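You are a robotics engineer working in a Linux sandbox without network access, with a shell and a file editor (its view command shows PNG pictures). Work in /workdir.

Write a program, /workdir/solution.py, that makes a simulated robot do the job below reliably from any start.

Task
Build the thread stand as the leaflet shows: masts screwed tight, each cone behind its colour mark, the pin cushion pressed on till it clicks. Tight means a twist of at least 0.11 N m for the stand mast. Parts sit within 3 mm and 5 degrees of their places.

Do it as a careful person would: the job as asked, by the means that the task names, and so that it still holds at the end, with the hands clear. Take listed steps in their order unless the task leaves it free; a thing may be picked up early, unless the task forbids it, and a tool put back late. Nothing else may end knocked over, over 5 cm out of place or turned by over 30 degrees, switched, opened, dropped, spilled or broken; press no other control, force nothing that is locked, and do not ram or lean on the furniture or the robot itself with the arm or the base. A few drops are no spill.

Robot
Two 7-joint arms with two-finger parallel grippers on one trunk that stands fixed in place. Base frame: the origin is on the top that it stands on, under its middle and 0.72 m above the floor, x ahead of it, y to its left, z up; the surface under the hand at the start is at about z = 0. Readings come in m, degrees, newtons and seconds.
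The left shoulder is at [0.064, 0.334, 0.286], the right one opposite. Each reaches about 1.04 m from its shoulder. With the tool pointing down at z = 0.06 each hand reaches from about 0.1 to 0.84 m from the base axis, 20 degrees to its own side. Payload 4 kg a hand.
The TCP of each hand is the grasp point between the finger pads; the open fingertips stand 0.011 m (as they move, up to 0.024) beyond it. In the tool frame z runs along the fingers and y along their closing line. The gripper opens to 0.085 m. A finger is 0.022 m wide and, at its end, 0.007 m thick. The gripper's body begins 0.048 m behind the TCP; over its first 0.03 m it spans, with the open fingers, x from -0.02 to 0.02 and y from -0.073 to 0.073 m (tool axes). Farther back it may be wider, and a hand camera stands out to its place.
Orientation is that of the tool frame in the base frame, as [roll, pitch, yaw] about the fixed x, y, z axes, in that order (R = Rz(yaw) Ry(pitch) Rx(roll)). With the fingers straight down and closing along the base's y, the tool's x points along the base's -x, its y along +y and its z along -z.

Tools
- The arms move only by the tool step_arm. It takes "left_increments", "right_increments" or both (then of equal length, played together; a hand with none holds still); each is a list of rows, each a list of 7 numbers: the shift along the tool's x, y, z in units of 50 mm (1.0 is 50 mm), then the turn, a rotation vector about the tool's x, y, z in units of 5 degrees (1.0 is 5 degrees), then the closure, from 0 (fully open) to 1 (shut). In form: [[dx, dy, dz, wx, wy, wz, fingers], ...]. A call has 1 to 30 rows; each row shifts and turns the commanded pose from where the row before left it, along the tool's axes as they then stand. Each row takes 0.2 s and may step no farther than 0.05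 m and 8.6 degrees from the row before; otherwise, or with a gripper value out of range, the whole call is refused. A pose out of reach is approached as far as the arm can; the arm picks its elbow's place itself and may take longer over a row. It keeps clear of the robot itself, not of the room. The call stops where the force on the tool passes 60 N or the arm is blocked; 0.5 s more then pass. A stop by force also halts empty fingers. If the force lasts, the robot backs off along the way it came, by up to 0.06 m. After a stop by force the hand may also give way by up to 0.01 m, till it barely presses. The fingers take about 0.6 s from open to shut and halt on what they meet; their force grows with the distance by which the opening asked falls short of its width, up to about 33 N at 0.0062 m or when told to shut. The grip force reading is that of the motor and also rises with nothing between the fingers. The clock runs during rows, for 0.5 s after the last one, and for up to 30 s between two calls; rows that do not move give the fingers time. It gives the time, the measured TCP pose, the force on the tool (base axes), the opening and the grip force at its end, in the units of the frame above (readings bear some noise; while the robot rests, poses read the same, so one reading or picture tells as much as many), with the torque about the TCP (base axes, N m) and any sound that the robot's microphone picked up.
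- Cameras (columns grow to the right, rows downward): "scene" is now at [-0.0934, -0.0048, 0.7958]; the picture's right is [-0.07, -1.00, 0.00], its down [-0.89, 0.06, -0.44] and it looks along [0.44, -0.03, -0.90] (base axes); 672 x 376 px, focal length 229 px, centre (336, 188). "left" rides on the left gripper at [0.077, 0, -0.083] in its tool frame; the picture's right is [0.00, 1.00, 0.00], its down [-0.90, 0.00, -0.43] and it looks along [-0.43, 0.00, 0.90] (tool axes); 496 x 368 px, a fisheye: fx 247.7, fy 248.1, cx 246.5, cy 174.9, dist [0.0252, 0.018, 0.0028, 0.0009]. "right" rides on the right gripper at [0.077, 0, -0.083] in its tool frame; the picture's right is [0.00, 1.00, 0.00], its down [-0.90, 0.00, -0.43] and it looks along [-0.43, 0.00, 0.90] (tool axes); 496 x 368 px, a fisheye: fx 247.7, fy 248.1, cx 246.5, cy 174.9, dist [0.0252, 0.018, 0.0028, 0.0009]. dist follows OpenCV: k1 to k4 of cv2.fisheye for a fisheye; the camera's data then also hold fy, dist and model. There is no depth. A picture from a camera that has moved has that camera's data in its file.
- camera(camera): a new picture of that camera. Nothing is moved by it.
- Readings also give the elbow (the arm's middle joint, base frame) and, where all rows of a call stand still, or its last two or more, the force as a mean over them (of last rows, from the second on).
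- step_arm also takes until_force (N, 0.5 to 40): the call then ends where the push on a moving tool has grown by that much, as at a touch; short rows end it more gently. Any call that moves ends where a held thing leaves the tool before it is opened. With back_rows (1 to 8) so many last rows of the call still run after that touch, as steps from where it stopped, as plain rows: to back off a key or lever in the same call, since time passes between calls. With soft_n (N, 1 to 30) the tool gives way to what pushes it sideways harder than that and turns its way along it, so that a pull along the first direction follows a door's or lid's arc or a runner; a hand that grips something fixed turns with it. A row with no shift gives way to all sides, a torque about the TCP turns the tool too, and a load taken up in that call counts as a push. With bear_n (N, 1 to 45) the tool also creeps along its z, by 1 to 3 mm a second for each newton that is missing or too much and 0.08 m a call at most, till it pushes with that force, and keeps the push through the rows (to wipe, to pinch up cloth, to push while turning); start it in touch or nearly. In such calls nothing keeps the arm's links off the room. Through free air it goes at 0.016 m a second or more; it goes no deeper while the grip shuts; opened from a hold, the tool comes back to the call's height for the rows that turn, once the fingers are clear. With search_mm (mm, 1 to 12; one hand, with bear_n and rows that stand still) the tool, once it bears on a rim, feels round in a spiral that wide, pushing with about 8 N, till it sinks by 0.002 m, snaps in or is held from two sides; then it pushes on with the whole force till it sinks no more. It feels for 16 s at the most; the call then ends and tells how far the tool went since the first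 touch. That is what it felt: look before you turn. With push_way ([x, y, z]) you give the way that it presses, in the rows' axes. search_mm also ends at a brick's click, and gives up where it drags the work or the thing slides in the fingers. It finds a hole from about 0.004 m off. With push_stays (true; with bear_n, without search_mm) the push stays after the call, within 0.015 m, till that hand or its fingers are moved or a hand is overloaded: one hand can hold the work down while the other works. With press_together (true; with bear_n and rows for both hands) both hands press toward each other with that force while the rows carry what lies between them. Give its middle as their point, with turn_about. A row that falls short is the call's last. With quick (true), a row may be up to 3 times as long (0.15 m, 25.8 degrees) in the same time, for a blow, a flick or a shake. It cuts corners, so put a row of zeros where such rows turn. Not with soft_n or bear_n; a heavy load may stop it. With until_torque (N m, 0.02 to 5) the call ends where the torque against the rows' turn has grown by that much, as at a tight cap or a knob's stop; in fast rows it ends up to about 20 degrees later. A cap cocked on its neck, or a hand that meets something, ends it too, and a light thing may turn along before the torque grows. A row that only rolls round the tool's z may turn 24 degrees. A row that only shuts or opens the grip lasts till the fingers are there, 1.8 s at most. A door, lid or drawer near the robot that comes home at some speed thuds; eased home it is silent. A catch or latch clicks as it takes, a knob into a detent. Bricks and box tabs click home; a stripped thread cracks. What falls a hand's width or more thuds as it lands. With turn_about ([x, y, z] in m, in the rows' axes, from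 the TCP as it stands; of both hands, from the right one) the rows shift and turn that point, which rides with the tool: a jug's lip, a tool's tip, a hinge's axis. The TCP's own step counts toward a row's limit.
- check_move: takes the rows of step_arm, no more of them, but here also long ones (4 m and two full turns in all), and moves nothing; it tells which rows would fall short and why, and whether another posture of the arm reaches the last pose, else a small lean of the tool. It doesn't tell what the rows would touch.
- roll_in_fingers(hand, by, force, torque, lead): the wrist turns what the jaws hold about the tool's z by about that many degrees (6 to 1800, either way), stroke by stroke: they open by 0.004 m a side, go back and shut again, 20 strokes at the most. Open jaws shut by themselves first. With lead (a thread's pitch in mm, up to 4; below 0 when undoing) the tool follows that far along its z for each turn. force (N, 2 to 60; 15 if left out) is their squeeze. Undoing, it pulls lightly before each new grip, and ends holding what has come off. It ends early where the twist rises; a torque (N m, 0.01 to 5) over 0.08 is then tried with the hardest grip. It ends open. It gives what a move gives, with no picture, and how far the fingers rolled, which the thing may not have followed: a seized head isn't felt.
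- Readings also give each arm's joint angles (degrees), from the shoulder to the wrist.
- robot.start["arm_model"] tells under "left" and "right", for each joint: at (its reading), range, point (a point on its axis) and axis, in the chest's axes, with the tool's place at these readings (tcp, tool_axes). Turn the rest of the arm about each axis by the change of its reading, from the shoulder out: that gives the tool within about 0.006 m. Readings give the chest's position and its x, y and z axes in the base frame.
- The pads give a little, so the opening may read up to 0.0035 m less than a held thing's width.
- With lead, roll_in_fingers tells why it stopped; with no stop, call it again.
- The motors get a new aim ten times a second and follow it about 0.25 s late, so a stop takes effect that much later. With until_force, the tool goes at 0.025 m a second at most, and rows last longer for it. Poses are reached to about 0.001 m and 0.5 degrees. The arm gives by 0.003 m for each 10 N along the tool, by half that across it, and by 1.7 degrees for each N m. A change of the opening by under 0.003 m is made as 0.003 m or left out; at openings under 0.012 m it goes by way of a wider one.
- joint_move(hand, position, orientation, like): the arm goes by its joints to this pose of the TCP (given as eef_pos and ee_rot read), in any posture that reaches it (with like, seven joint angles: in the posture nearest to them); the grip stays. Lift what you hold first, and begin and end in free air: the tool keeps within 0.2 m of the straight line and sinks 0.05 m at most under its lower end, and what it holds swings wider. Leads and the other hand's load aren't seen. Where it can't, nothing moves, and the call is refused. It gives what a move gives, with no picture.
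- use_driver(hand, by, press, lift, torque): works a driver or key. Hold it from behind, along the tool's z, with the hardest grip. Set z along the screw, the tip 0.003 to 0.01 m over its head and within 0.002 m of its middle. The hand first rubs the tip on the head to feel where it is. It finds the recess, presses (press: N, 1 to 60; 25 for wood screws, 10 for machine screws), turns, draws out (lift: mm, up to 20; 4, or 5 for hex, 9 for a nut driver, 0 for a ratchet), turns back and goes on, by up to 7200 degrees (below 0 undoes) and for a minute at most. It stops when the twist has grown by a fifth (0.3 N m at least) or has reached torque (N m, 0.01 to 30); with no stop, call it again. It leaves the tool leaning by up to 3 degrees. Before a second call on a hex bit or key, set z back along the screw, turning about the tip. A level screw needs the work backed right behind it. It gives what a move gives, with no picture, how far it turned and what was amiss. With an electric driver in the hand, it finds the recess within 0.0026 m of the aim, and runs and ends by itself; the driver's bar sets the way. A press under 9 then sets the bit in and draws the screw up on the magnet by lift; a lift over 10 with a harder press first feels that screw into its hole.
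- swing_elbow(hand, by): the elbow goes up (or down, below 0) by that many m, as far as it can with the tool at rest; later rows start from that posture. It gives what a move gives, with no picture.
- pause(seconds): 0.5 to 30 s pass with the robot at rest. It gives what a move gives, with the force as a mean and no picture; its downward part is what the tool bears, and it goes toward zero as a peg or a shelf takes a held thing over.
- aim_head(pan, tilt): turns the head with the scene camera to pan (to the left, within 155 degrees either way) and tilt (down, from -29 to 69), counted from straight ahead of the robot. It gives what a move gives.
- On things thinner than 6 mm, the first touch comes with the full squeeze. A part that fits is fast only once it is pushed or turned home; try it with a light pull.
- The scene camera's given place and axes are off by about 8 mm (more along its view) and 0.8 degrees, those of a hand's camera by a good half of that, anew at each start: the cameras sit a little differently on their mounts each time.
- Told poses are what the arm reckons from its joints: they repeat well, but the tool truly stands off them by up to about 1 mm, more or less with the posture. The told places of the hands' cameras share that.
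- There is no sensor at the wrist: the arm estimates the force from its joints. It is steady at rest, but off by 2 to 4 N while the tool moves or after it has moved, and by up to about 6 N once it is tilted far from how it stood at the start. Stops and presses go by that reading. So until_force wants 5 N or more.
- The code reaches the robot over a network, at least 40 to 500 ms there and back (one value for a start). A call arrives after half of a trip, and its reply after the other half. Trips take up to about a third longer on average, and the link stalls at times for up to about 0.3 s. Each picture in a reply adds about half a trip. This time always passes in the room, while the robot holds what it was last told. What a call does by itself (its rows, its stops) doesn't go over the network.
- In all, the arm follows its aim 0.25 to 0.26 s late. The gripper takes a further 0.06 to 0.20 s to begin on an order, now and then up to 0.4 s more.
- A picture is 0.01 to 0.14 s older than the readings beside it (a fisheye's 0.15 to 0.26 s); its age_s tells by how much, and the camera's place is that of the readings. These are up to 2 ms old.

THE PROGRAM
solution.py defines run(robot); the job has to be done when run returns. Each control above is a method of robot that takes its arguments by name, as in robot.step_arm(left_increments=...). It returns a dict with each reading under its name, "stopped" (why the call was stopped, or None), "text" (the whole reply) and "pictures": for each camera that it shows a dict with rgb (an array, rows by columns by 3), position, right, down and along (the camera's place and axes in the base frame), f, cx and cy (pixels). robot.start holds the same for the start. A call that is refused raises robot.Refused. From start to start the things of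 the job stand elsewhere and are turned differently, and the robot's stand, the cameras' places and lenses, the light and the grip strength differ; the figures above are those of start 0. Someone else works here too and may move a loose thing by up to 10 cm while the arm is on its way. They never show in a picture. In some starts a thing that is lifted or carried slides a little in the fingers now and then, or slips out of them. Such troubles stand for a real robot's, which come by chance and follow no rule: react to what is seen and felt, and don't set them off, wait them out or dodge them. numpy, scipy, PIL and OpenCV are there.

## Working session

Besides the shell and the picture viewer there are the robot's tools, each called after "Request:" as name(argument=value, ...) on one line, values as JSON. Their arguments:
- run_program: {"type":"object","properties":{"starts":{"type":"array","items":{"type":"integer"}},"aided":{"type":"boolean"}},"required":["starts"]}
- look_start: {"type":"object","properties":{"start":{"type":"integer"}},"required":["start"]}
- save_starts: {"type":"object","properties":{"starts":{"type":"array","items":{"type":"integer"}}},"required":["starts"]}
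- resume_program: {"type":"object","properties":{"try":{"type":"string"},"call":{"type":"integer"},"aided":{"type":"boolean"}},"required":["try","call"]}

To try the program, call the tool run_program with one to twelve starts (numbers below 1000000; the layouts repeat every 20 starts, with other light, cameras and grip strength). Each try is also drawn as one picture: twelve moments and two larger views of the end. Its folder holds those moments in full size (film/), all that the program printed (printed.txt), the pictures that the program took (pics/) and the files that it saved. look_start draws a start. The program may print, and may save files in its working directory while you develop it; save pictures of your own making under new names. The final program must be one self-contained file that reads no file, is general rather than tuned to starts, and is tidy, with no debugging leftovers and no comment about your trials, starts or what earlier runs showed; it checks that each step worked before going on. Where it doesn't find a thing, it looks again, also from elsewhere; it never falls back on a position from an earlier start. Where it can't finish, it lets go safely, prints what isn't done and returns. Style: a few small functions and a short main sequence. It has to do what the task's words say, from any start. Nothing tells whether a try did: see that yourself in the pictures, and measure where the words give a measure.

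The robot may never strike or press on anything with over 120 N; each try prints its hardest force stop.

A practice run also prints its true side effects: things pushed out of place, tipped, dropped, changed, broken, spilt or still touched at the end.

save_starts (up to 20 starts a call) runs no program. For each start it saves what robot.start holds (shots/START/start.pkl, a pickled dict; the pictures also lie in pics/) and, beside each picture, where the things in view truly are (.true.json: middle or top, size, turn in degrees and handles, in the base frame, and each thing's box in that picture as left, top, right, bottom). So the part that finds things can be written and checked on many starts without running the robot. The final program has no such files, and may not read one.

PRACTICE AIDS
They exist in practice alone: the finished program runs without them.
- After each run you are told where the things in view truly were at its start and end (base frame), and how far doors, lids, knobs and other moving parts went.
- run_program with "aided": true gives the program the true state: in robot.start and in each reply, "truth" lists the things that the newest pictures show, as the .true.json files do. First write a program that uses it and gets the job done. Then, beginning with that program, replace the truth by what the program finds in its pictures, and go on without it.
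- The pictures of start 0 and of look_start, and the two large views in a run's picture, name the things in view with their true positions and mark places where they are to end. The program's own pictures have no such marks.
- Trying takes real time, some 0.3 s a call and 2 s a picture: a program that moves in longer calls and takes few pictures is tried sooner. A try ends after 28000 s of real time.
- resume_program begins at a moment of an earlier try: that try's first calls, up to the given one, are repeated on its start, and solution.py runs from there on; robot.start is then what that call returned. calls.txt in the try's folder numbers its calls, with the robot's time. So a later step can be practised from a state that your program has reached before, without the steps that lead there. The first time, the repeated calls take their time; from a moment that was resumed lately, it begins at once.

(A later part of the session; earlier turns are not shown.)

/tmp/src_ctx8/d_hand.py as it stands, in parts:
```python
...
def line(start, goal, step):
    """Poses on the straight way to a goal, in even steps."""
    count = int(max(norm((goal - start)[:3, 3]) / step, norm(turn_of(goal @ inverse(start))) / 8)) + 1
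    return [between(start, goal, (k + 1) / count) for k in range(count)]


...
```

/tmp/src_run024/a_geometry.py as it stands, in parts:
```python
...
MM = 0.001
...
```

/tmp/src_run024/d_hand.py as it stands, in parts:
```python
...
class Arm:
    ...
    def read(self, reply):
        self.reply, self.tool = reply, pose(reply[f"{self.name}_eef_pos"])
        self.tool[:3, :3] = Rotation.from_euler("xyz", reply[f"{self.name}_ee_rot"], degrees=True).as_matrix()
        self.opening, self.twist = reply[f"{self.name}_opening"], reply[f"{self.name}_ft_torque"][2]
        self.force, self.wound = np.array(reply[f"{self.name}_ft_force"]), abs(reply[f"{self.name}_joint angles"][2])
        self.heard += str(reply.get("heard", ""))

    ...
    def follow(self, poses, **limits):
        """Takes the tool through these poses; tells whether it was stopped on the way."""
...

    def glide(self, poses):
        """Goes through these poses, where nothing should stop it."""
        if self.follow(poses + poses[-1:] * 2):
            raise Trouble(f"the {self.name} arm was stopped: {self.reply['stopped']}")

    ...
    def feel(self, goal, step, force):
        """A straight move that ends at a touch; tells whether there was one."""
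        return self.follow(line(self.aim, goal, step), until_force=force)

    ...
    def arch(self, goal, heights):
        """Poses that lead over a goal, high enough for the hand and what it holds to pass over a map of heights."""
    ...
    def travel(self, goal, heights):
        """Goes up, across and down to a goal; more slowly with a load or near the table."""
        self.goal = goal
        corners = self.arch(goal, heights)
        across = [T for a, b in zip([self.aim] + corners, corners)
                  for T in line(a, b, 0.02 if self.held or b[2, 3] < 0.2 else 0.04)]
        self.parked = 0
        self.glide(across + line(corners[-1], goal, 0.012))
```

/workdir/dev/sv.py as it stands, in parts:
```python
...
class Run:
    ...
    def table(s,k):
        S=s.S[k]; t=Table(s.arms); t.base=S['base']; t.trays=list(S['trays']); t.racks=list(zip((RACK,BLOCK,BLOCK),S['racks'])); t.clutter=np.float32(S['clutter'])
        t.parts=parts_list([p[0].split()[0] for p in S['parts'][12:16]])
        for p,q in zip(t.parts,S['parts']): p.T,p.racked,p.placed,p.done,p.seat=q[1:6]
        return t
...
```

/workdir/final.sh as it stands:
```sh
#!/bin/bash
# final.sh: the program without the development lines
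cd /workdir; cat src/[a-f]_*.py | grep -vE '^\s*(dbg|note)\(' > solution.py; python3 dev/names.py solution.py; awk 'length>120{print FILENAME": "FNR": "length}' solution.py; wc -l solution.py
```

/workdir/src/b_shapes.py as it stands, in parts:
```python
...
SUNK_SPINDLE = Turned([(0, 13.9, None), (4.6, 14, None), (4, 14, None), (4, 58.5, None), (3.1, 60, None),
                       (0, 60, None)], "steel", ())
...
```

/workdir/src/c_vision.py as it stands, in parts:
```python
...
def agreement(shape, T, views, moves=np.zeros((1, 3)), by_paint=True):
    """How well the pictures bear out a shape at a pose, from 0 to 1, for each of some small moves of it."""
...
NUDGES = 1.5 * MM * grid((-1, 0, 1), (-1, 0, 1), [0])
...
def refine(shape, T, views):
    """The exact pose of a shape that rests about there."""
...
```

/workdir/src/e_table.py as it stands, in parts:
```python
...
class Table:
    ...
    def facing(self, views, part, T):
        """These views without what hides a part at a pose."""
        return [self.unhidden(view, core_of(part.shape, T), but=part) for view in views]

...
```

```bash
cd /workdir; cat src/e_*.py
```

```text
# ---------------------------------------------------------------- the parts and the table

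class Part:
    """A part of the stand: its seat on the base, how deep it goes on, and where it is gripped (all in mm).

    A hold is a width and the height of the fingertips. The first one serves to seat it, the others only to free it.
    `T` is its pose while it is loose and known, and `trace` a point near which to look for it once it is lost.
    """

    def __init__(self, name, shape, seat, depth, *holds):
        self.name, self.shape, self.seat = name, shape, pose(np.array(seat) * MM)
        self.depth, self.holds = depth * MM, np.array(holds) * MM
        self.spins = range(0, 360, 180 if shape is BAR else 10)
        self.T, self.trace, self.racked = None, None, shape is SPINDLE
        self.doubted = self.placed = self.done = False

    @property
    def looks(self):
        """The shape that shows of it."""
        return SUNK_SPINDLE if self.shape is SPINDLE and (self.racked or self.placed) else self.shape

    def grasp(self, lean=0, hold=0, spare=18 * MM):
        """A grasp on it that leans about the line along which the fingers close."""
        width, low = self.holds[hold]
        sin, cos = abs(np.sin(np.radians(lean))), abs(np.cos(np.radians(lean)))
        tool = pose((low + 0.011 * sin + 0.008 * cos) * UP, (0, lean, 0)) @ DOWN
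        effort = (min(abs(lean), 60) / 25) ** 2 + 2 * bool(hold) + 4 * (spare < 0.01)
        effort += np.inf if self.shape is HOLDER and abs(lean) > 90 and not hold else 0
        seating = min(lean / 10 + 2, 0) ** 2 + max(lean / 5 - 2, 0) if -35 < lean < 25 and not hold else np.inf
        return Grasp(tool @ pose((0.008 - fingertip(width)) * UP), width, width + spare, effort, seating)

    def grasps(self, most):
        return [self.grasp(lean) for lean in range(-most, most + 1, 10)]

    def cramped_grasps(self):
        """Further grasps for a part close to others: elsewhere on it, opened less, end to end, with the pads' edges."""
        holds, spares, length = range(len(self.holds)), (18 * MM, 7 * MM), self.shape.height
        across = [self.grasp(0, *way) for way in itertools.product(holds, spares)]
        for side, spare in itertools.product((-90, 90) if length < 0.8 * STROKE else (), spares):
            tool = pose(length / 2 * UP, (side, 0, 0)) @ pose((0.008 - fingertip(length)) * UP)
            across.append(Grasp(tool, length, length + spare, 14))
        return ([self.grasp(*way) for way in itertools.product((-120, -90, -60, 60, 90, 120), holds, spares)]
                + [Grasp(grasp.tool @ pose((shift * MM, 0, 0)), grasp.width, grasp.gape, grasp.effort + abs(shift))
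                   for grasp in across for shift in (0, -8, 8)])

    def spun(self, T, like):
        """One of its poses, turned about its axis to come nearest to another."""
        M = T[:3, :3].T @ like[:3, :3]
        spin = np.degrees(np.arctan2(M[1, 0] - M[0, 1], M[0, 0] + M[1, 1]))
        return T @ yawed(180 * round(spin / 180) if self.shape is BAR else spin)

    def twins(self, T):
        """The poses that it takes for this one: a spindle's two ends are alike."""
        return [T, T @ pose(SPINDLE.height * UP, (180, 0, 0))] if self.shape is SPINDLE else [T]


def parts_list(marks):
    """The parts in the leaflet's order, given the colours of the marks."""
    return ([Part("mast", MAST, (x, 60, 24), 7, (22, 92), (11, 65), (11, 35), (25, 0)) for x in (-120, 120)]
            + [Part("spindle", SPINDLE, (x, 0, 6), 14, (8, 33), (8, 19), (8, 38), (8, 48)) for x in HOLES]
            + [Part("cone holder", HOLDER, (x, 0, 20), 46, (21, 9), (46, -8)) for x in HOLES]
            + [Part("thimble", THIMBLE, (72, -58, 20), 16, (18, 5), (18, -6))]
            + [Part("pin cushion", CUSHION, (-72, -58, 20), 10, (37, 6))]
            + [Part(f"{mark} cone", CONES[mark], (x, 0, 25), 41, (38.5, 31), (43, 8), (36, 47))
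               for x, mark in zip(HOLES, marks)]
            + [Part("guide bar", BAR, (0, 60, 146), 12, (22, -4))])


BARRED = 1.0  # the height given to cells that no hand may pass over
SURE = 0.35  # the score from which a find needs no closer look


class Table:
    """What stands where. Its methods take `sights` as several lists of views, one for each region."""

    def __init__(self, arms):
        self.base, self.parts, self.trays, self.misses = np.eye(4), [], [], []
        self.clutter = np.float32(BARRED * (CELLS[..., 0] > 0.625))
        for column in [arm.shoulder for arm in arms] + [np.zeros(3)]:
            self.clutter[distance_from(column) < 0.055] = BARRED

    def where(self, part):
        return self.base @ part.seat if part.placed else part.T

    def covered(self, part):
        """Whether a later part sits over this one."""
        return part.placed and any(other.placed and norm((other.seat - part.seat)[:2, 3]) < MM
                                   for other in self.parts[self.parts.index(part) + 1:])

    def things(self, but=None):
        """Shapes and poses of the things about, without one part and those that it is stacked with."""
        own = None if but is None else self.where(but)
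        things = [(part.shape, self.where(part)) for part in self.parts if part is not but]
        things = [(shape, T) for shape, T in things
                  if T is not None and (own is None or lies(own) or norm((T - own)[:2, 3]) > 0.01)]
        return [(shape, tray @ place) for tray in self.trays[:1] for shape, place in FITTINGS] + things

    # -------- maps

    def floor(self):
        return relief([(TRAY, tray) for tray in self.trays] + [(BASE, self.base)])

    def heights(self, but=None):
        return np.maximum(relief(self.things(but)), self.clutter)

    def obstacles(self, but=None):
        """The heights of the things about, with the pegs on the base and on the cones' tray."""
        pegs = [self.base @ part.seat for part in self.parts if part.shape in (MAST, THIMBLE, CUSHION)]
        pegs += [tray @ dowel for tray in self.trays[1:] for dowel in DOWELS]
        return np.maximum(self.heights(but), relief([(PEG, T) for T in pegs]))

    def airspace(self):
        """The heights to pass over, with room to spare round the things on the table."""
        heights = np.maximum(self.obstacles(), self.floor())
        return np.maximum(heights, cv2.dilate(heights * (heights < BARRED), disc(0.015)))

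    def layers(self, part):
        """The height maps that a loose part may rest on, each with the zone where it may."""
        floor, heights = self.floor(), self.heights(but=part)
        free = cv2.dilate(heights, disc(CELL)) == 0
        if part.shape is BAR:
            aloft = [(FLAT + z, heights < z + 0.02) for z in (0.035, 0.06, 0.091)]
            return [(floor + BLOCK.height, free), (floor, free)] + aloft
        return [(floor, free), (np.maximum(floor, heights), ~free & (heights < floor + 0.016))]

    def odds(self, shape):
        """How far to believe in a shape at each cell: less wherever it was missed."""
        odds = FLAT + 1
        for other, point in self.misses:
            odds[distance_from(point) < 0.025] *= 0.6 if other is shape else 1
        return odds

    def spots(self, shape):
        """Poses in which a shape can be put down, upright, tipped or lying, at free places all over the table."""
        floor, heights = self.floor(), self.obstacles()
        flat = (heights == 0) & (cv2.dilate(floor, disc(CELL)) == floor) & (floor < BASE.height / 2)
        room = CELL * np.minimum(2 * ndimage.distance_transform_edt(flat), ndimage.distance_transform_edt(heights == 0))
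        surface = (CELLS + floor[..., None] * UP).reshape(-1, 3)
        places = [surface[np.argmax(room.clip(0, 0.08) - 0.3 * distance_from(aim))]
                  for aim in grid((0.25, 0.42), (-0.24, -0.08, 0.08, 0.24))]
        poses = [pose(place) @ stance for place in places for stance in shape.stances]
        heights = cv2.dilate(np.maximum(heights, floor), disc(0.005))
        return [T for T in poses if sunk(apply(T, shape.points), heights) < MM]

    # -------- taking in what the views show

    def unhidden(self, view, point=None, but=None):
        """A view without what other things hide, of those in front of a point."""
        far = np.inf if point is None else norm(point - view.eye)
        pieces = [apply(T, piece) for shape, T in self.things(but) for piece in shape.pieces]
        return view.behind([piece for piece in pieces if norm(piece.mean(0) - view.eye) < far])

    def facing(self, views, part, T):
        """These views without what hides a part at a pose."""
        return [self.unhidden(view, core_of(part.shape, T), but=part) for view in views]

    def furnish(self, scene, close, wide):
        """Takes in the trays, the clutter, and the marks that tell the order of the cones."""
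        self.trays = [find_tray(wide[0], 1, SUNK_SPINDLE, SLOTS), find_tray(wide[1], -1, MAST, DOWELS)]
        self.clutter = np.maximum(self.clutter, clutter([scene] + sum(close + wide, []), self.floor()))
        self.parts = parts_list(read_marks(sum(close, []), self.base))

    def refurnish(self, close, wide):
        """Finds the base and the trays again."""
        self.base = find_again("base", BASE, self.base, sum(close, []))
        dbg('base', self.base[:2, 3], agreement(BASE, self.base, sum(close, [])).round(2))
        for side, (was, views) in enumerate(zip(self.trays, wide)):
            now = find_again("tray", TRAY, was, views)
            dbg('base tray', side, ((now - was)[:2, 3] / MM).round(1), turn_of(now).round(1)[2], agreement(TRAY, now, views).round(2))
            if norm(apply(now - was, TRAY.points)).max() > 3 * MM:
                self.carry(was, now)
                self.trays[side] = now
        self.clutter[(self.floor() > 0) & (self.clutter < BARRED)] = 0

    def carry(self, was, now):
        """Takes the loose parts along that stood on a tray which has been moved."""
        self.misses, ground = [], relief([(TRAY, was)])
        for part in self.parts:
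            if part.T is not None and not part.placed and ground[cells_of(middle_of(part.shape, part.T))]:
                part.T = now @ inverse(was) @ part.T

    def seek_racked(self, part, slot, sights):
        """Looks for a spindle in its slot of the rack; if it is not there, it counts as loose from then on."""
        facing = [self.facing(views, part, slot) for views in sights]
        score, views = max(((agreement(SUNK_SPINDLE, slot, views, NUDGES).max(), views) for views in facing), key=rating)
        dbg('   slot', round(score, 2), slot[:2, 3].round(3))
        part.racked = score * self.odds(SPINDLE)[cells_of(slot[:3, 3])] > 0.17
        part.T = refine(SUNK_SPINDLE, slot, views) if part.racked else None

    def seek(self, part, sights):
        """Looks for a loose part in one region after another; places far from its trace count for less."""
        odds, best = self.odds(part.shape), (0.04, None)
        if part.trace is not None:
            odds /= 1 + (distance_from(part.trace) / 0.22) ** 4
        own_side_first = sights if part.shape in (BAR, HOLDER, SPINDLE) else sights[::-1]
        sights = [[self.unhidden(view) for view in views] for views in own_side_first]
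        for (floor, zone), views in itertools.product(self.layers(part), sights):
            if best[0] < SURE:
                best = max(best, find(part.shape, views, floor, zone * odds), key=rating)
        part.T, part.doubted = best[1], part.doubted or best[0] < SURE
        dbg('found', part.name, round(best[0], 2), *([] if part.T is None else [middle_of(part.shape, part.T).round(4), tilt_of(part.T[:3, 2]).round()]))

    def locate(self, part, views):
        """The pose of a loose part in close views, whether it rests flat or leans on something, and its score."""
        shape, middle, views = part.shape, middle_of(part.shape, part.T), self.facing(views, part, part.T)
        lows = cv2.erode(self.floor(), disc(CELL))
        tops = cv2.dilate(np.maximum(self.floor(), self.obstacles(part)), disc(CELL))
        found = [(0.85 * agreement(shape, T, views)[0] * borne(shape, T, lows, tops), T)
                 for T in leanings(shape, middle, views)]
        found += [find(shape, views, floor, zone & (distance_from(middle) < 0.03), 1)
                  for floor, zone in self.layers(part)]
        T = max(found, key=rating)[1]
        rise = np.clip(sunk(apply(T, shape.points), lows), 0, 3 * MM) if shape is SPINDLE else 0
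        return lifted(T, rise), outlined(shape, T, views)

    def forget(self, part):
        """Has a part looked for anew, first of all near where it was last known to be."""
        part.trace = self.where(part)[:3, 3] if part.trace is None else part.trace
        part.T, part.placed, part.done = None, False, False

    def miss(self, part, why):
        """Notes that a part is not to be had where it was thought to be, and gives the trouble to raise."""
        self.misses.append((part.shape, core_of(part.shape, part.T)))
        self.forget(part)
        return Gone(why)

    def recheck(self, part, sights):
        """Forgets a part's place if no views show it there; one that was being set may have stuck on its way down."""
        T, unsure = self.where(part), part.placed and not part.done and part.shape is not MAST
        moves = grid(*[(-1.5 * MM, 0, 1.5 * MM)] * 2, np.arange(0, unsure * part.depth + MM, 3 * MM))
        scores = np.max([agreement(part.looks, T, self.facing(views, part, T), moves, unsure) for views in sights], 0)
        dbg('   still', part.name, part.placed, part.done, round(scores.max(), 2), moves[scores.argmax()] / MM)
        if scores.max() < (0.32 if unsure else 0.17):
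            self.forget(part)
        elif moves[scores.argmax(), 2] > 4 * MM:
            part.T, part.placed = pose(moves[scores.argmax()]) @ T, False

    def update(self, sights):
        """Checks that each part is where it is thought to be, and looks for those that are not."""
        for part in self.parts:
            fast = part.done and part.shape in (MAST, CUSHION)
            if self.where(part) is not None and not fast and not self.covered(part):
                self.recheck(part, sights)
        for part, slot in zip([part for part in self.parts if part.shape is SPINDLE], SLOTS):
            if part.racked and self.where(part) is None:
                self.seek_racked(part, self.trays[0] @ slot, sights)
        for part in sorted(self.parts, key=lambda part: -part.shape.radius):
            if self.where(part) is None:
                self.seek(part, sights)


def borne(shape, T, lows, tops):
    """How well a shape could rest at a pose, from 0 to 1: not under the low map, and propped by the top map."""
    points = apply(T, shape.points)
    gaps = points[:, 2] - tops[cells_of(points)]
    props = (points - middle_of(shape, T))[gaps < max(gaps.min(), 0) + 5 * MM, :2] @ T[:2, 2]
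    amiss = max(sunk(points, lows), gaps.min(), props.min(), -props.max(), 0)
    return 1 / (1 + (amiss / 0.008) ** 2)


# ---------------------------------------------------------------- choosing grasps

# What it costs if the hand comes nearer to a thing than these margins.
MARGINS = ((0, np.inf), (0.0025, 12), (0.005, 6), (0.01, 3), (0.015, 1), (0.025, 0.4))


class Judge:
    """Rates grasps on a part, by the arm's ease, the hand's room and earlier trouble there."""

    def __init__(self, table, part):
        self.table, self.part, self.seat = table, part, table.base @ part.seat
        self.axis = np.outer(np.arange(0, part.shape.height, MM / 2), UP)
        self.floor, self.heights = cv2.dilate(table.floor(), disc(CELL)), table.obstacles(but=part)
        self.maps = self.zones(self.heights)
        self.seat_maps = self.zones(self.heights * (distance_from(self.seat[:3, 3]) > 0.026))

    def zones(self, heights):
        """Height maps, each with what it costs to dip under it."""
        return [(cv2.dilate(np.where(heights > 0, heights + margin, -1), disc(margin)), cost)
                for margin, cost in MARGINS] + [(self.floor, np.inf)]

    def raised(self, T, grasp):
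        """The tool's pose for a grasp, raised till the fingertips clear the floor."""
        tool = T @ grasp.tool
        return lifted(tool, max(sunk(apply(tool, grasp.tips), self.floor) + MM, 0))

    def grips(self, T, tool, width):
        """Whether the pads still reach the part's axis from a tool pose."""
        x, _, z = apply(inverse(tool) @ T, self.axis).T
        return width > 0 and np.sum((abs(x) < 0.011) & (z < fingertip(width) - MM)) > 5

    def cost(self, arm, T, grasp):
        """The cost of a grasp on the part at this pose."""
        tool = T @ grasp.tool
        cost = max(arm.strain(tool), arm.strain(lifted(tool, 0.12))) + (tool[2, 1] / 0.25) ** 2 + grasp.effort
        if cost == np.inf:
            return cost
        raised = self.raised(T, grasp)
        if raised[2, 3] > tool[2, 3] and not self.grips(T, raised, grasp.width):
            return np.inf
        points = apply(raised, grasp.cloud)
        cells, maps = cells_of(points), self.seat_maps if norm((T - self.seat)[:2, 3]) < 5 * MM else self.maps
        cost += sum(fine for heights, fine in maps if (heights[cells] > points[:, 2]).any())
        return cost + sum(12 * np.exp(-norm((tool - bad)[:2, 3]) / 0.04 - ((tool - bad)[:3, :3] ** 2).sum())
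                          for bad in arm.shunned)

    def best(self, arm, T, grasp):
        """The cost of a grasp on the part at this pose for its best spin, and the part's pose with that spin."""
        if lies(T):
            way = np.arctan2(grasp.tool[1, 2], grasp.tool[0, 2])
            poses = [twin @ yawed(np.degrees(np.arctan2(-twin[2, 1], -twin[2, 0]) - way) + roll)
                     for twin in self.part.twins(T) for roll in (0, -20, 20)]
        else:
            poses = [T @ yawed(spin) for spin in self.part.spins]
        costs = np.array([self.cost(arm, spun, grasp) for spun in poses])
        if len(costs) > 6:
            costs += 0.2 * sum((np.roll(costs, k) - grasp.effort).clip(0, 6) for k in (-1, 1))
        return costs.min(), poses[costs.argmin()]

    def easiest(self, arms, grasp):
        """The arm that best reaches a grasp on the part in its seat, and the part's pose with the best spin."""
        options = [(arm, *self.best(arm, self.seat, grasp)) for arm in arms]
        arm, cost, T = min(options, key=lambda option: option[1] + 2 * bool(option[0].parked))
        if cost == np.inf:
            raise Trouble(f"no hand has room over the {self.part.name}")
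        return arm, T

    def stroke(self, arms):
        """How to turn the part in its seat: the arm, the spin at which each stroke begins, and the stroke's angle."""
        grasp, options = self.part.grasp(), []
        for arm in arms:
            costs = [self.cost(arm, self.seat @ yawed(spin), grasp) for spin in range(0, 360, 10)]
            for first, count in itertools.product(range(36), (12, 9, 6)):
                worst = max(costs[first - k] for k in range(count + 1))
                options.append((worst + 18 / count + bool(arm.parked), arm, yawed(10 * first), 10 * count))
        cost, arm, spin, angle = min(options, key=rating)
        dbg('   screw', arm.name, angle, cost)
        if cost == np.inf:
            raise Trouble(f"no hand has room to turn the {self.part.name}")
        return arm, spin, angle

    def ways(self, arms, grasps):
        """The ways to take the part where it is, the best first: cost, the part's pose, arm and grasp."""
        return sorted(((*self.best(arm, self.part.T, grasp), arm, grasp) for arm in arms for grasp in grasps
                       if grasp.effort < np.inf), key=rating)

    def hindrance(self, arms):
        """The loose part that is nearest to this one, if the fingers have no room at it."""
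        gaps = CELL * ndimage.distance_transform_edt(relief([(self.part.shape, self.part.T)]) == 0)
        others = [other for other in self.table.parts
                  if not (other is self.part or other.T is None or other.placed or other.racked)]
        gap, other = min(((gaps[cells_of(apply(other.T, other.shape.points))].min() - other.shape.height / 2, other)
                          for other in others), key=rating, default=(1, None))
        return other if gap < 0.01 and self.ways(arms, self.part.grasps(140))[0][0] > 20 else None

    def totals(self, ways, stops):
        """What it costs to get the part to its seat, for each stop to put it down at first and each way to take it.

        The first stop is the seat itself; from the others it is taken up again, at most twice.
        """
        places, sides = np.array(stops)[:, :3, 3], np.array([arm.side for _, _, arm, _ in ways])
        costs = np.array([[self.best(arm, T, grasp)[0] for _, _, arm, grasp in ways] for T in stops])
        costs += np.vstack([[grasp.seating for *_, grasp in ways], np.outer(-15 * places[1:, 1], sides).clip(0)])
        legs = (costs[:, None] + costs).min(-1) + 10 * norm(places[:, None] - places) + 8
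        onward = np.minimum(legs[0], (legs + legs[0]).min(1)) + 10 * norm(places - self.part.T[:3, 3])
        onward[0] = 0
        return costs + onward[:, None] + [cost for cost, *_ in ways] + (-15 * self.part.T[1, 3] * sides).clip(0)

    def plan(self, arms, aside):
        """How to take the part: the arm, the part's pose, the grasp, and where to put it down first, if anywhere."""
        part = self.part
        for most, cramped, enough in ((30, False, 9), (140, False, 45), (140, True, np.inf)):
            ways = self.ways(arms, part.grasps(most)) + (self.ways(arms, part.cramped_grasps())[:24] if cramped else [])
            stops = [self.seat] + (self.table.spots(part.shape) if most > 30 else [])
            totals = self.totals(ways, stops)
            totals[0] += np.inf if aside else 0
            if totals.min() < enough:
                stop, way = np.unravel_index(totals.argmin(), totals.shape)
                _, T, arm, grasp = ways[way]
                dbg('   plan', arm.name, round(tilt_of(-grasp.tool[:3, 2])[1]), 'stop', stop, *np.round([totals.min(), ways[way][0], 0], 1), stops[stop][:3, 3].round(3), tilt_of(stops[stop][:3, 2]).round(), 'w', grasp.width, grasp.gape)
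                return arm, T, grasp.moved(inverse(T) @ self.raised(T, grasp)), stops[stop] if stop else None
        return None

    def drag(self, arms):
        """How to draw the part into the open by its top: the arm, the pose of its shut fingers, and the shift."""
        part = self.part
        points, middle = apply(part.T, part.shape.points), middle_of(part.shape, part.T)
        open_ground = np.maximum(self.floor, self.heights) < points[:, 2].min() + 4 * MM
        room = np.sqrt(ndimage.distance_transform_edt(open_ground))
        shift = max(circle(0.03, 0, 24),
                    key=lambda shift: sum(room[cells_of(points + share * shift)].mean() for share in (0.2, 0.6, 1)))
        top = middle[2] + BAR.height / 2 if part.shape is BAR else relief([(part.shape, part.T)])[cells_of(middle)]
        fists, options = [fist(top, lean) for lean in (0, -20, 20)], []
        for arm, shut, off, spin in itertools.product(arms, fists, range(3), range(0, 360, 10)):
            T = pose(middle * (1, 1, 0) + 0.15 * off * shift) @ yawed(spin)
            options.append((self.cost(arm, T, shut) + self.cost(arm, pose(shift) @ T, shut) + off, arm, T @ shut.tool))
        cost, arm, tool = min(options, key=rating)
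        dbg('   plan', arm.name, 0, 'stop', 0, round(cost, 1), (shift / MM).round(), tool[:3, 3].round(3), 'drag')
        if cost == np.inf:
            raise self.table.miss(part, f"no hand can get at the {part.name}")
        return arm, tool, shift

    def viewpoints(self, arms):
        """An arm, and three tool poses from which its camera sees the part closely and from different sides."""
        point, tours = middle_of(self.part.shape, self.part.T), []
        looks = [Grasp(DOWN @ pose((-0.015, 0, -back)), STROKE, STROKE, 25 * back) for back in (0.07, 0.11, 0.16)]
        ways = [(pose(point, tilt) @ yawed(yaw), look, norm(tilt) / 25) for tilt in [0 * UP, *circle(25, 0, 6)]
                for yaw in range(0, 360, 30) for look in looks]
        rays = np.array([apply(T @ look.tool, EYE) - point for T, look, _ in ways])
        hidden = [3 * (sunk(point + np.outer(np.linspace(0.1, 1, 30), ray), self.heights) > 0) for ray in rays]
        rays /= norm(rays)[:, None]
        for arm in arms:
            costs, total, tools = np.add([self.cost(arm, T, look) + extra for T, look, extra in ways], hidden), 0, []
            for _ in range(3):
                total, (T, look, _) = total + costs.min(), ways[costs.argmin()]
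                tools.append(T @ look.tool)
                costs += 8 * np.exp(-(norm(rays - rays[costs.argmin()]) / 0.6) ** 2)
            tours.append((total, arm, tools))
        total, arm, tools = min(tours, key=rating)
        if total == np.inf:
            raise self.table.miss(self.part, f"no hand can look at the {self.part.name}")
        return arm, sorted(tools, key=lambda tool: arm.split(tool)[6])
```

```bash
cd /workdir; cat src/f_*.py; cat dev/logwrap.py
```

```text
# ---------------------------------------------------------------- the work

# Places to look from: x, y, z and yaw, for the left hand; the right hand's are their mirror images.
ROUND_BASE = ((0, -0.05, 0.21, 200), (0, 0.04, 0.23, 135), (0, -0.05, 0.21, 70), (0, 0.04, 0.23, 5))
OVERVIEW = ((0.33, 0.14, 0.28, 45), (0.42, 0.3, 0.26, 90), (0.26, 0.3, 0.26, 90), (0.28, 0.3, 0.28, 180),
            (0.42, 0.38, 0.28, 180), (0.33, 0.46, 0.33, 135))
OUTSKIRTS = ((0.22, 0.1, 0.3, 30), (0.3, 0.15, 0.33, 160), (0.45, 0.35, 0.33, 120), (0.3, 0.32, 0.33, 45),
             (0.35, 0.55, 0.33, 180), (0.2, 0.6, 0.33, 135))
VARIANTS = (((0, 0, 0), 0), ((0.02, 0.02, 0.02), 12), ((0, -0.02, 0.02), -12))  # shift of those places, head's pan
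RESTING, ASIDE = 25, 135  # bearings at which a hand is parked
THREAD = 1680  # degrees that take a mast down its stud, with strokes to spare in which the pads slip on it
STUCK = 0.09  # N m of twist that tell a mast at its stop from one that still runs
ROUNDS, PATIENCE = 60, 10  # most looks over the table in all, and in a row without a part going in


class Builder:
    """Does the steps of the job with both arms, one at a time."""

    def __init__(self, robot):
        self.robot, self.arms = robot, [Arm(robot, "left"), Arm(robot, "right")]
        self.table, self.hub, self.backdrops = Table(self.arms), None, []
        self.variants, self.shift = itertools.cycle(VARIANTS), (0, 0, 0)

    def park(self, arm, bearing=RESTING):
        """Takes a hand out of the way, and unwinds its arm there."""
        if arm.parked != bearing:
            arm.travel(arm.rest(bearing), self.table.airspace())
            if arm.wound > 20:
                arm.jump(arm.rest(bearing))
            arm.parked = bearing

    def travel(self, arm, goal):
        """Takes a hand to a pose, once the other is out of its way."""
        other = self.arms[arm is self.arms[0]]
        if arm.parked:
            self.park(arm)
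        if other.parked != ASIDE:
            self.park(other)
        self.park(other, ASIDE if norm(goal[:2, 3] - other.shoulder[:2]) < 0.16 else RESTING)
        try:
            arm.travel(goal, self.table.airspace())
        except OutOfReach:
            self.park(arm)
            arm.travel(goal, self.table.airspace())

    # -------- looking

    def look(self, arm, places, origin=(0, 0, 0)):
        """A hand's views from some places, counted from an origin."""
        views = []
        for x, y, z, yaw in places:
            place = np.add(self.shift, origin) + (x, y * arm.side, z)
            self.travel(arm, pose(place, yaw * arm.side * UP) @ DOWN)
            views.append(arm.view())
        return views

    def glimpse(self, pan):
        """The head's view, and the base's rough pose in it."""
        self.robot.aim_head(pan=pan, tilt=64)
        scene = View(self.robot.camera(camera="scene")["pictures"]["scene"], np.zeros(6))
        ahead = (abs(CELLS[..., 0] - 0.3) < 0.2) & (abs(CELLS[..., 1]) < 0.35)
        found = search(BASE, sum(BASE.rests, []), [scene], FLAT, ahead)
        return scene, needed("base", max(found, key=rating, default=(0, None)))

    def first_survey(self):
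        """Calibrates the hands' cameras on the base, and finds the trays and the parts; from other places each time."""
        self.table, (self.shift, pan), close, wide = Table(self.arms), next(self.variants), [], []
        for arm in self.arms:
            arm.jump(arm.rest(RESTING))
            arm.parked = RESTING
        scene, self.table.base = self.glimpse(pan)
        self.hub = (max(self.table.base[0, 3], 0.26), self.table.base[1, 3], 0)
        for arm in self.arms:
            close.append(self.look(arm, ROUND_BASE, self.hub))
            self.table.base = calibrate(close[-1], self.table.base)
            wide.append(self.look(arm, OVERVIEW))
        self.table.furnish(scene, close, wide)
        self.table.update(wide)
        self.backdrops = [self.table.unhidden(view) for view in sum(close + wide, [])]

    def survey(self, thorough):
        """Looks the table over for where the base, the trays and the parts now are; if thorough, its outskirts too."""
        if not self.backdrops:
            self.first_survey()
            return
        close, far, wide = zip(*[(self.look(arm, ROUND_BASE, self.hub), self.look(arm, OUTSKIRTS if thorough else ()),
                                  self.look(arm, OVERVIEW)) for arm in self.arms])
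        self.table.refurnish(close, wide)
        left_to_right = far[0], wide[0], close[0], close[1], wide[1], far[1]
        self.table.update([[view.since(self.backdrops) for view in views] for views in left_to_right if views])

    def sight_base(self, view):
        """The base's pose in a close view."""
        views = [self.table.unhidden(view)]
        base = fit(BASE, self.table.base, views, (0.005, 0.005, 0.0015, 0.2, 0.2, 2),
                   reaches=(10, 8, 6, 4, 3, 2, 2, 1.5, 1, 1))
        dbg('   base', round(outlined(BASE, base, views), 2), ((base - self.table.base)[:3, 3] / MM).round(1))
        if outlined(BASE, base, views) < 0.3:
            raise Trouble("the base is not where it was")
        self.table.base = level(base)
        return base

    def sight_loose(self, arm, part):
        """Corrects the pose of a standing part by a close view."""
        views, moves = self.table.facing([arm.view()], part, part.T), MM * grid(range(-12, 13), range(-12, 13), [0])
        scores = agreement(part.looks, part.T, views, moves, by_paint=False) * (1 - 10 * norm(moves))
        T = refine(part.looks, pose(moves[scores.argmax()]) @ part.T, views)
        dbg('   sharpen', part.name, round(outlined(part.looks, T, views), 2), ((T - part.T)[:3, 3] / MM).round(1), tilt_of(T[:3, 2]).round(1))
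        note('sharpen', part, arm, T)
        if outlined(part.looks, T, views) < 0.25:
            raise self.table.miss(part, f"the {part.name} is not where it was seen")
        part.T = part.spun(T, part.T)

    def inspect(self, part):
        """Looks closely at a loose part from three sides, for its exact place and for which end is which.

        Where a part shows up again after it was missed there, a fainter outline will do.
        """
        arm, tools = Judge(self.table, part).viewpoints(self.arms)
        arm.grip(STROKE)
        views = []
        for tool in tools:
            self.travel(arm, tool)
            views.append(arm.view())
        T, score = self.table.locate(part, views)
        dbg('   inspect', part.name, round(score, 2), (middle_of(part.shape, T) / MM).round(1), ((middle_of(part.shape, T) - middle_of(part.shape, part.T)) / MM).round(1), tilt_of(T[:3, 2]).round(1))
        note('inspect', part, arm, T, table=self.table)
        least = {SPINDLE: 0.2, MAST: 0.3}.get(part.shape, 0.4)
        if score < max(least * self.table.odds(part.shape)[cells_of(core_of(part.shape, part.T))], 0.2):
            raise self.table.miss(part, f"the {part.name} is not where it was seen")
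        part.T, part.doubted = max(part.twins(T), key=lambda twin: twin[2, 2]), False
        part.trace = None if score > 0.45 else part.trace

    def sight_held(self, arm, part):
        """Looks at the held part and at the base; gives the tool's pose that puts the part in its seat."""
        if not arm.loaded():
            raise Gone(f"the {part.name} has slipped out of the fingers")
        view, start, reaches = arm.view(), arm.tool @ arm.hold, (8, 6, 4, 3, 2, 2, 1.5, 1, 1)
        T = fit(part.shape, start, [view], (0.0015, 0.0015, 0.004, 0.5, 2, 0.3), start, reaches=reaches)
        if abs((inverse(start) @ T)[2, 3]) < 2 * MM:
            T = fit(part.shape, start, [view], (0.0015, 0.0015, 0.0003, 0.5, 1, 0.3), start, reaches=reaches)
        base = self.sight_base(view.behind([apply(T, piece) for piece in part.shape.pieces]))
        seat = part.spun(pose(apply(base, part.seat[:3, 3])) @ yawed(turn_of(self.table.base)[2]), T)
        dbg('   align', part.name, 'score', round(outlined(part.shape, T, [view]), 2), 'hold change', ((inverse(start) @ T)[:3, 3] / MM).round(1), turn_of(inverse(start) @ T).round(1), 'off', ((T - seat)[:3, 3] / MM).round(1), 'base z', round(base[2, 3] / MM, 1))
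        note('align', part, arm, T, base)
        return seat @ inverse(T) @ arm.tool

    def sight_seated(self, arm, part):
        """Checks in a close view that a part sits in its place."""
        view = arm.view()
        seat = self.sight_base(view) @ part.seat
        views = self.table.facing([view], part, seat)
        T = fit(part.looks, seat, views, (0.002, 0.002, 0.003, 2, 2, 1))
        dbg('   check', part.name, round(outlined(part.looks, T, views), 2), ((T - seat)[:3, 3] / MM).round(1), turn_of(T @ inverse(seat)).round(1))
        note('check', part, arm, T, self.table.base)
        if outlined(part.looks, T, views) < 0.25 or norm((T - seat)[:3, 3]) > 5 * MM:
            part.T, part.placed = seat, part.shape is MAST
            raise Trouble(f"the {part.name} does not sit in its place")

    # -------- taking and putting

    def hover(self, arm, part, T, grasp):
        """Takes the open hand to just over a grasp on a part at this pose."""
        arm.grip(grasp.gape)
        rise = apply(T, part.shape.points)[:, 2].max() + 0.02 - apply(T @ grasp.tool, grasp.cloud)[:, 2].min()
        self.travel(arm, lifted(T @ grasp.tool, max(rise, 0)))

    def straddle(self, arm, part, goal, back=0):
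        """Lowers the open fingers round a part; the last `back` metres go along the fingers."""
        behind = goal @ pose(-back * UP)
        touched = arm.follow(line(arm.aim, behind, 5 * MM) + line(behind, goal, 5 * MM), until_force=10)
        if touched and norm((arm.tool - goal)[:3, 3]) > 4 * MM:
            raise Trouble(f"the fingers met something at the {part.name}")

    def pick(self, arm, part, grasp):
        """Grips a loose part and lifts it."""
        if arm.wound > 60:
            self.park(arm)
        back = 0.035 if lies(part.T) else 0
        self.hover(arm, part, part.T, grasp.moved(grasp.tool @ pose(-back * UP)))
        if not back:
            self.sight_loose(arm, part)
            arm.move(lifted(part.T @ grasp.tool, (arm.aim - part.T @ grasp.tool)[2, 3] - 0.012))
        self.straddle(arm, part, part.T @ grasp.tool, back)
        arm.grip(0)
        if abs(arm.opening - grasp.width) > 5 * MM:
            arm.shunned.append(arm.goal)
            raise self.table.miss(part, f"the fingers missed the {part.name}")
        hold = inverse(arm.tool) @ part.T
        hold[1, 3] -= apply(hold, grasp.tool[2, 3] * UP)[1]
        arm.held, arm.grasp = part, grasp.moved(inverse(hold))
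        arm.move(lifted(arm.aim, 0.03), 0.008)
        part.T, part.racked = None, False

    def withdraw(self, arm, part, gape):
        """Opens the hand, and takes it up clear of a part."""
        arm.held = None
        arm.grip(gape)
        top = apply(self.table.where(part), part.shape.points)[:, 2].max()
        arm.move(lifted(arm.aim, top + 0.02 - apply(arm.aim, hand(arm.opening))[:, 2].min()))

    def over(self, arm, T, height):
        """Carries the held part to a height over a pose; gives the tool's pose with the part there."""
        cost, T = Judge(self.table, arm.held).best(arm, T, arm.grasp)
        if cost == np.inf:
            raise Trouble(f"the hand has no room to put the {arm.held.name} there")
        self.travel(arm, lifted(T @ arm.grasp.tool, height))
        return T @ arm.grasp.tool

    def put_down(self, arm, T):
        """Lowers the held part to a pose till it touches, and lets it go."""
        part, goal = arm.held, self.over(arm, T, 0.02)
        for force in (6, 8):
            if arm.short_of(goal) > 2 * MM:
                arm.feel(lifted(goal, -0.012), 2 * MM, force)
        dbg('   put', part.name, 'short', round(arm.short_of(goal) / MM, 1), arm.force)
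        part.T, part.trace = goal @ arm.hold, T[:3, 3]
        self.withdraw(arm, part, arm.grasp.gape)

    def drag(self, part):
        """Draws a part that no grasp reaches into the open, with the shut fingers pressed on its top."""
        arm, tool, shift = Judge(self.table, part).drag(self.arms)
        arm.grip(0)
        self.travel(arm, lifted(tool, 0.03))
        if not arm.feel(lifted(tool, -8 * MM), 2 * MM, 6):
            raise self.table.miss(part, f"the fingers do not meet the {part.name}")
        start = lifted(arm.aim, -3 * MM)
        arm.follow([start] * 2 + line(start, pose(shift) @ start, 3 * MM), until_force=30)
        dbg('   put', part.name, 'short', round(arm.short_of(tool) / MM, 1), arm.force)
        arm.move(lifted(arm.aim, 0.04))
        part.T, part.doubted = pose(0.7 * shift) @ part.T, True

    def make_sure(self, part):
        if part.T is None:
            raise Trouble(f"the {part.name} is not found")
        if lies(part.T) or (part.doubted and not part.racked):
            self.inspect(part)

    def fetch(self, part):
        """Takes a part in a grasp with which it can go on its seat; gives the arm that holds it.

        If need be, another part is first moved out of the fingers' way, and this one is put down another way round.
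        """
        for moves in range(6):
            self.make_sure(part)
            other = Judge(self.table, part).hindrance(self.arms) if moves < 2 else None
            if other:
                dbg('Trouble: moving', other.name)
                self.make_sure(other)
            taken = other or part
            plan = Judge(self.table, taken).plan(self.arms, aside=taken is other)
            if plan is None:
                self.drag(taken)
                continue
            arm, taken.T, grasp, stop = plan
            self.pick(arm, taken, grasp)
            if stop is None:
                return arm
            self.put_down(arm, stop)
        raise Trouble(f"no grasp takes the {part.name} to its seat")

    # -------- the leaflet's steps

    def insert(self, arm, part):
        """Sets the held part on its seat, by sight and, where that falls short, by feel."""
        clear, slack = part.depth + 6 * MM, 0.45 * min(part.depth, 0.014)
        self.over(arm, self.table.base @ part.seat, clear + 0.025)
        goal = self.sight_held(arm, part)
        for attempt in range(3):
            if arm.feel(lifted(goal, clear), 5 * MM, 15):
                raise Trouble(f"something is in the way of the {part.name}")
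            goal = self.sight_held(arm, part)
            arm.move(lifted(goal, clear - 2 * MM))
            arm.feel(lifted(goal, -5 * MM), 2 * MM, 6)
            dbg('   insert', part.name, 'short', round(arm.short_of(goal) / MM, 1), ((arm.tool - goal)[:2, 3] / MM).round(1), arm.force)
            if arm.short_of(goal) > slack and attempt:
                arm.grope(3 * MM * attempt)
                arm.feel(lifted(arm.aim, -arm.short_of(goal) - 5 * MM), 2 * MM, 6)
                dbg('   groped', part.name, 'short', round(arm.short_of(goal) / MM, 1), ((arm.tool - goal)[:2, 3] / MM).round(1), arm.force)
            if arm.short_of(goal) < slack:
                part.placed, part.trace = True, None
                self.withdraw(arm, part, arm.grasp.gape)
                self.sight_seated(arm, part)
                return
            arm.move(lifted(arm.aim, (goal - arm.aim)[2, 3] + clear), 0.008)
        raise Trouble(f"the {part.name} does not go on its seat")

    def turn(self, arm, start, angle, width):
        """One stroke with the hardest grip; gives the twist that was left on the hand at its end."""
        arm.closure = 1.0
        arm.glide([start] * 5 + line(start, start @ yawed(angle), 0.01))
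        twist = arm.twist
        arm.grip(width + 8 * MM)
        return twist - arm.twist

    def screw(self, part):
        """Turns a mast down its stud, stroke by stroke, and on against its stop till the pads have slipped on it."""
        (arm, spin, angle), grasp, twists = Judge(self.table, part).stroke(self.arms), part.grasp(), []
        self.hover(arm, part, self.table.where(part) @ spin, grasp)
        self.sight_seated(arm, part)
        start = self.table.where(part) @ spin @ grasp.tool
        self.straddle(arm, part, start)
        for turned in range(angle, 2 * THREAD, angle):
            twists.append(self.turn(arm, start, angle, grasp.width))
            dbg('   stroke', turned, round(twists[-1], 3))
            if turned > THREAD and np.mean(twists[-3:]) > STUCK:
                break
            arm.move(start)
        else:
            raise Trouble("the mast does not get tight")
        part.seat[2, 3] = BASE.height
        self.withdraw(arm, part, grasp.gape)
        self.sight_seated(arm, part)

    def clicked(self):
        return any("snap" in arm.heard for arm in self.arms)

    def press(self, part):
        """Presses the pin cushion with the shut fingers, harder and harder, till it clicks."""
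        shut = fist(part.shape.height)
        arm, T = Judge(self.table, part).easiest(self.arms, shut)
        self.hover(arm, part, T, shut)
        arm.feel(lifted(T @ shut.tool, -0.01), 2 * MM, 6)
        for _ in range(16):
            if self.clicked() or norm(arm.force) > 52 or arm.follow([lifted(arm.aim, -2.5 * MM)]):
                break
            dbg('   press', arm.tool[2, 3], arm.force, arm.heard)
        arm.move(lifted(arm.aim, 0.06))
        arm.grip(part.grasp().gape)
        self.sight_seated(arm, part)
        if not self.clicked():
            raise Trouble("the pin cushion does not click")

    def install(self, part):
        """Puts a part in its place, or makes sure that it is there already, and fastens it."""
        dbg('== ', part.name)
        if part.placed:
            arm, T = Judge(self.table, part).easiest(self.arms, part.grasp())
            self.hover(arm, part, T, part.grasp())
            self.sight_seated(arm, part)
        else:
            for arm in self.arms:
                arm.heard = ""
            self.insert(self.fetch(part), part)
        if part.shape is MAST:
            self.screw(part)
        if part.shape is CUSHION:
            self.press(part)
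        part.done = True

    def to_do(self):
        return [part for part in self.table.parts if not part.done]

    def advance(self):
        """Installs the parts in their order till one gives trouble; tells whether any went in."""
        parts = self.to_do()
        for part in parts:
            if not self.attempt(self.install, part):
                part.doubted = True
                break
            print("In place:", part.name)
        return parts[0].done

    # -------- after trouble

    def attempt(self, step, *arguments):
        """Tries a step and tells whether it worked; a pose that gave trouble is shunned from then on."""
        try:
            step(*arguments)
            return True
        except (Trouble, self.robot.Refused, np.linalg.LinAlgError, cv2.error) as trouble:
            print("Trouble:", trouble)
            for arm in self.arms:
                if not arm.parked and not isinstance(trouble, Gone):
                    arm.shunned.append(arm.goal)
            return False

    def put_away(self, arm):
        """Puts the held part down at a free place, upright if it can."""
        judge, spots = Judge(self.table, arm.held), self.table.spots(arm.held.shape)
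        if not spots:
            raise Trouble(f"there is no free place for the {arm.held.name}")
        self.put_down(arm, min(spots, key=lambda T: judge.best(arm, T, arm.grasp)[0] + 5 * lies(T)))

    def lower(self, arm):
        """Lowers the held part where it is, till it rests on something."""
        arm.feel(lifted(arm.aim, -arm.aim[2, 3]), 5 * MM, 8)

    def free(self, arm):
        """Gets a hand empty, open and out of the way."""
        for step in (self.put_away, self.put_away, self.lower):
            if arm.loaded():
                self.attempt(step, arm)
        if arm.held:
            part, arm.held = arm.held, None
            part.trace = arm.tool[:3, 3]
            part.placed = norm((arm.tool @ arm.hold - self.table.base @ part.seat)[:2, 3]) < 0.02
        if not arm.parked:
            arm.grip(min(arm.opening + 0.015, STROKE))
            arm.move(lifted(arm.aim, max(0.2 - arm.aim[2, 3], 0)))
        self.park(arm)
        arm.grip(STROKE)

    def let_go(self):
        """Frees both hands, the working one first."""
        for arm in sorted(self.arms, key=lambda arm: arm.parked):
            self.attempt(self.free, arm)


def run(robot):
    builder, setbacks = Builder(robot), 0
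    for _ in range(ROUNDS):
        if builder.attempt(builder.survey, setbacks > 2):
            if not builder.to_do():
                print("The thread stand is built.")
                return
            if builder.advance():
                setbacks = 0
        builder.let_go()
        setbacks += 1
        if setbacks > PATIENCE:
            break
    undone = [part.name for part in builder.to_do()] or ["the last check" if builder.table.parts else "the whole stand"]
    print("Not done:", ", ".join(undone))


# ---- development wrapper
import pickle as _pickle, time as _time
_run = run
_out = open('dev.txt', 'w')
_print = print
def dbg(*a, **k): _print(*a, file=_out, flush=True, **k)
def print(*a):
    dbg(*a)
    if a[0] != 'Trouble:': _print(*a)
_notes = []
def _state(t):
    return dict(base=t.base.copy(), trays=list(t.trays), racks=[], clutter=np.float16(t.clutter), parts=[(p.name, p.T, p.racked, p.placed, p.done, p.seat.copy()) for p in t.parts])
def note(what, part, arm, T, base=None, table=None):
    _notes.append(dict(table=table and _state(table), index=_B.table.parts.index(part), what=what, name=part.name, arm=arm.name, T=T.copy(), base=None if base is None else base.copy(), seat=part.seat.copy(), tool=arm.tool.copy(), mount=arm.mount.copy(), i=len(_p.log) - 1))
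_rng = np.random.default_rng(int(_time.time() * 1000) % 100000)
_dropped = []
def _drop(s, k):
    key = next(iter(k)); h = key.split('_')[0]; rows = k[key]; arm = [a for a in _B.arms if a.name == h][0]
    if not arm.held or len(k) > 1 or _dropped.count(arm.held) >= max(_DROP, 1) or len(rows) < 12 or norm(np.sum(rows, 0)[:2]) < 1.5: return
    if not any(x in arm.held.name for x in _WHICH): return
    _dropped.append(arm.held)
    if _rng.random() > _DROP: return
    n = int(_rng.integers(4, len(rows) - 3)); c = max(1 - (arm.grasp.width + 0.02) / STROKE, 0)
    s._r.step_arm(**{key: rows[:n] + [r[:6] + [c] for r in rows[n:n + 3]]})
    r = dict(s._r.step_arm(**{key: [[0] * 6 + [1.0]]}))
    r['stopped'] = 'the held thing left the tool'; r['text'] += '\nINJECTED: the held thing left the tool'
    return r
_surveys = []
_update, _view = Table.update, Arm.view
def _new_view(self):
    v = _view(self); v.i = len(_p.log) - 1; return v
def _new_update(self, sights):
    _surveys.append(dict(sights=[[(v.i, v.mount.copy()) for v in vs] for vs in sights], **_state(self)))
    _update(self, sights)
Table.update, Arm.view = _new_update, _new_view
_init = Builder.__init__
def _new_init(self, robot):
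    global _B
    _B = self; _init(self, robot)
Builder.__init__ = _new_init
_attempt, _fails = Builder.attempt, {}
def _new_attempt(self, step, *a):
    ok = _attempt(self, step, *a)
    if not ok and step.__name__ == 'install' and _DROP:
        _fails[a[0]] = _fails.get(a[0], 0) + 1
        if _fails[a[0]] >= 4 + _DROP:
            print('GAVE UP', a[0].name); _attempt(self, self.let_go); raise _Stop
    return ok
class _Stop(Exception): pass
Builder.attempt = _new_attempt
class _Proxy:
    def __init__(s, robot):
        s._r, s.start, s.Refused, s.log, s.n = robot, robot.start, robot.Refused, [('start', {}, robot.start)], 0
    def __getattr__(s, name):
        def call(**k):
            t = _time.time()
            try:
                r = _drop(s, k) if name == 'step_arm' and _DROP else None
                r = r or getattr(s._r, name)(**k)
            except s.Refused as e:
                s.log.append((name, k, str(e))); dbg('   # REFUSED', name, e); raise
            s.n += 1
            s.log.append((name, k, dict(r)))
            h = k.get('hand') or ('left' if 'left_increments' in k else 'right' if 'right_increments' in k else None)
            keys = ('clock', 'left_', 'right_', 'chest', 'head pan', 'stopped', 'left joints', 'right joints')
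            extra = [l for l in r['text'].split('\n') if l and not l.startswith(keys)]
            if h and name != 'check_move':
                dbg('   #%d %s %s t=%s %s %s F%s T%s o=%s g=%s j=%s %s %s %s (%.1fs)' % (s.n, name, h, r.get('clock'), r.get(h + '_eef_pos'), r.get(h + '_ee_rot'), r.get(h + '_ft_force'), r.get(h + '_ft_torque'), r.get(h + '_opening'), r.get(h + '_gripper_force'), [round(j) for j in r.get(h + '_joint angles', [])], {a: (b if 'incr' not in a else len(b)) for a, b in k.items() if a not in ('hand', 'like')}, r['stopped'] or '', extra or '', _time.time() - t))
            else:
                dbg('   #%d %s %s %s (%.1fs)' % (s.n, name, k.get('camera', ''), extra if name != 'camera' else '', _time.time() - t))
            return r
        return call
def run(robot):
    global _p
    p = _p = _Proxy(robot)
    try:
        _run(p)
    except _Stop:
        pass
    finally:
        for _, _, r in p.log:
            if isinstance(r, dict) and r.get('pictures'):
                r['pictures'] = {n: dict(c, rgb=cv2.imencode('.png', np.ascontiguousarray(c['rgb']))[1]) for n, c in r['pictures'].items()}
        _pickle.dump([(a, b, c if isinstance(c, str) else dict(c)) for a, b, c in p.log], open('log.pkl', 'wb'))
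        _pickle.dump(_surveys, open('surveys.pkl', 'wb'))
        _pickle.dump(_notes, open('notes.pkl', 'wb'))
```

```bash
cd /workdir; cat dev/sub.py; python3 - <<'E'
import re
def sub(f,a,b):
    s=open(f).read(); assert s.count(a)==1,(f,a,s.count(a)); open(f,'w').write(s.replace(a,b))
sub('src/e_table.py','''        facing = [self.facing(views, part, slot) for views in sights]
        score, views = max(((agreement(SUNK_SPINDLE, slot, views, NUDGES).max(), views) for views in facing), key=rating)
''','''        sights = [self.facing(views, part, slot) for views in sights]
        score, views = max(((agreement(part.looks, slot, views, NUDGES).max(), views) for views in sights), key=rating)
''')
sub('src/e_table.py','part.T = refine(SUNK_SPINDLE, slot, views) if part.racked else None','part.T = refine(part.looks, slot, views) if part.racked else None')
sub('src/d_hand.py','''    def glide(self, poses):
        """Goes through these poses, where nothing should stop it."""
        if self.follow(poses + poses[-1:] * 2):''','''    def glide(self, poses, **limits):
        """Goes through these poses, where nothing should stop it."""
        if self.follow(poses + poses[-1:] * 2, **limits):''')
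sub('src/d_hand.py','''        """Goes up, across and down to a goal; more slowly with a load or near the table."""
        self.goal = goal
        corners = self.arch(goal, heights)
        across = [T for a, b in zip([self.aim] + corners, corners)
                  for T in line(a, b, 0.02 if self.held or b[2, 3] < 0.2 else 0.04)]
        self.parked = 0
        self.glide(across + line(corners[-1], goal, 0.012))
''','''        """Goes up and across to a goal, more slowly with a load or near the table, and down to it by feel."""
        self.goal = goal
        corners, self.parked = self.arch(goal, heights), 0
        self.glide([T for a, b in zip([self.aim] + corners, corners)
                    for T in line(a, b, 0.02 if self.held or b[2, 3] < 0.2 else 0.04)])
        if (corners[-1] - goal)[2, 3] > MM:
            self.glide(line(self.aim, goal, 0.01), until_force=15)
''')
E
./final.sh; cat runs/024_start65/printed.txt | head -60; ls runs/024_start65
```

```text
def sub(p, pairs):
    p='/workdir/src/'+p
    s=open(p).read()
    for a,b in pairs:
        assert s.count(a)==1,(p,a,s.count(a))
        s=s.replace(a,b)
    open(p,'w').write(s)
def cut(p, start, end, new):
    p='/workdir/src/'+p
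    s=open(p).read(); assert s.count(start)==1,(start,s.count(start)); i=s.index(start); j=s.index(end,i+1) if end else len(s)
    open(p,'w').write(s[:i]+new+s[j:])
unused ['run']
never read ['run']
1645 solution.py
In place: mast
In place: mast
Trouble: the spindle is not where it was seen
Trouble: the spindle is not where it was seen
Trouble: the fingers met something at the spindle
Trouble: the fingers do not meet the spindle
Trouble: the spindle is not where it was seen
Trouble: the spindle is not where it was seen
Trouble: the spindle is not where it was seen
Trouble: the spindle is not where it was seen
Trouble: the fingers met something at the spindle
Trouble: the right hand has no free way
Trouble: the spindle is not where it was seen
Not done: spindle, spindle, spindle, spindle, cone holder, cone holder, cone holder, cone holder, thimble, pin cushion, blue cone, red cone, cream cone, green cone, guide bar
calls.txt
film
film.png
pics
printed.txt
solution.py
```

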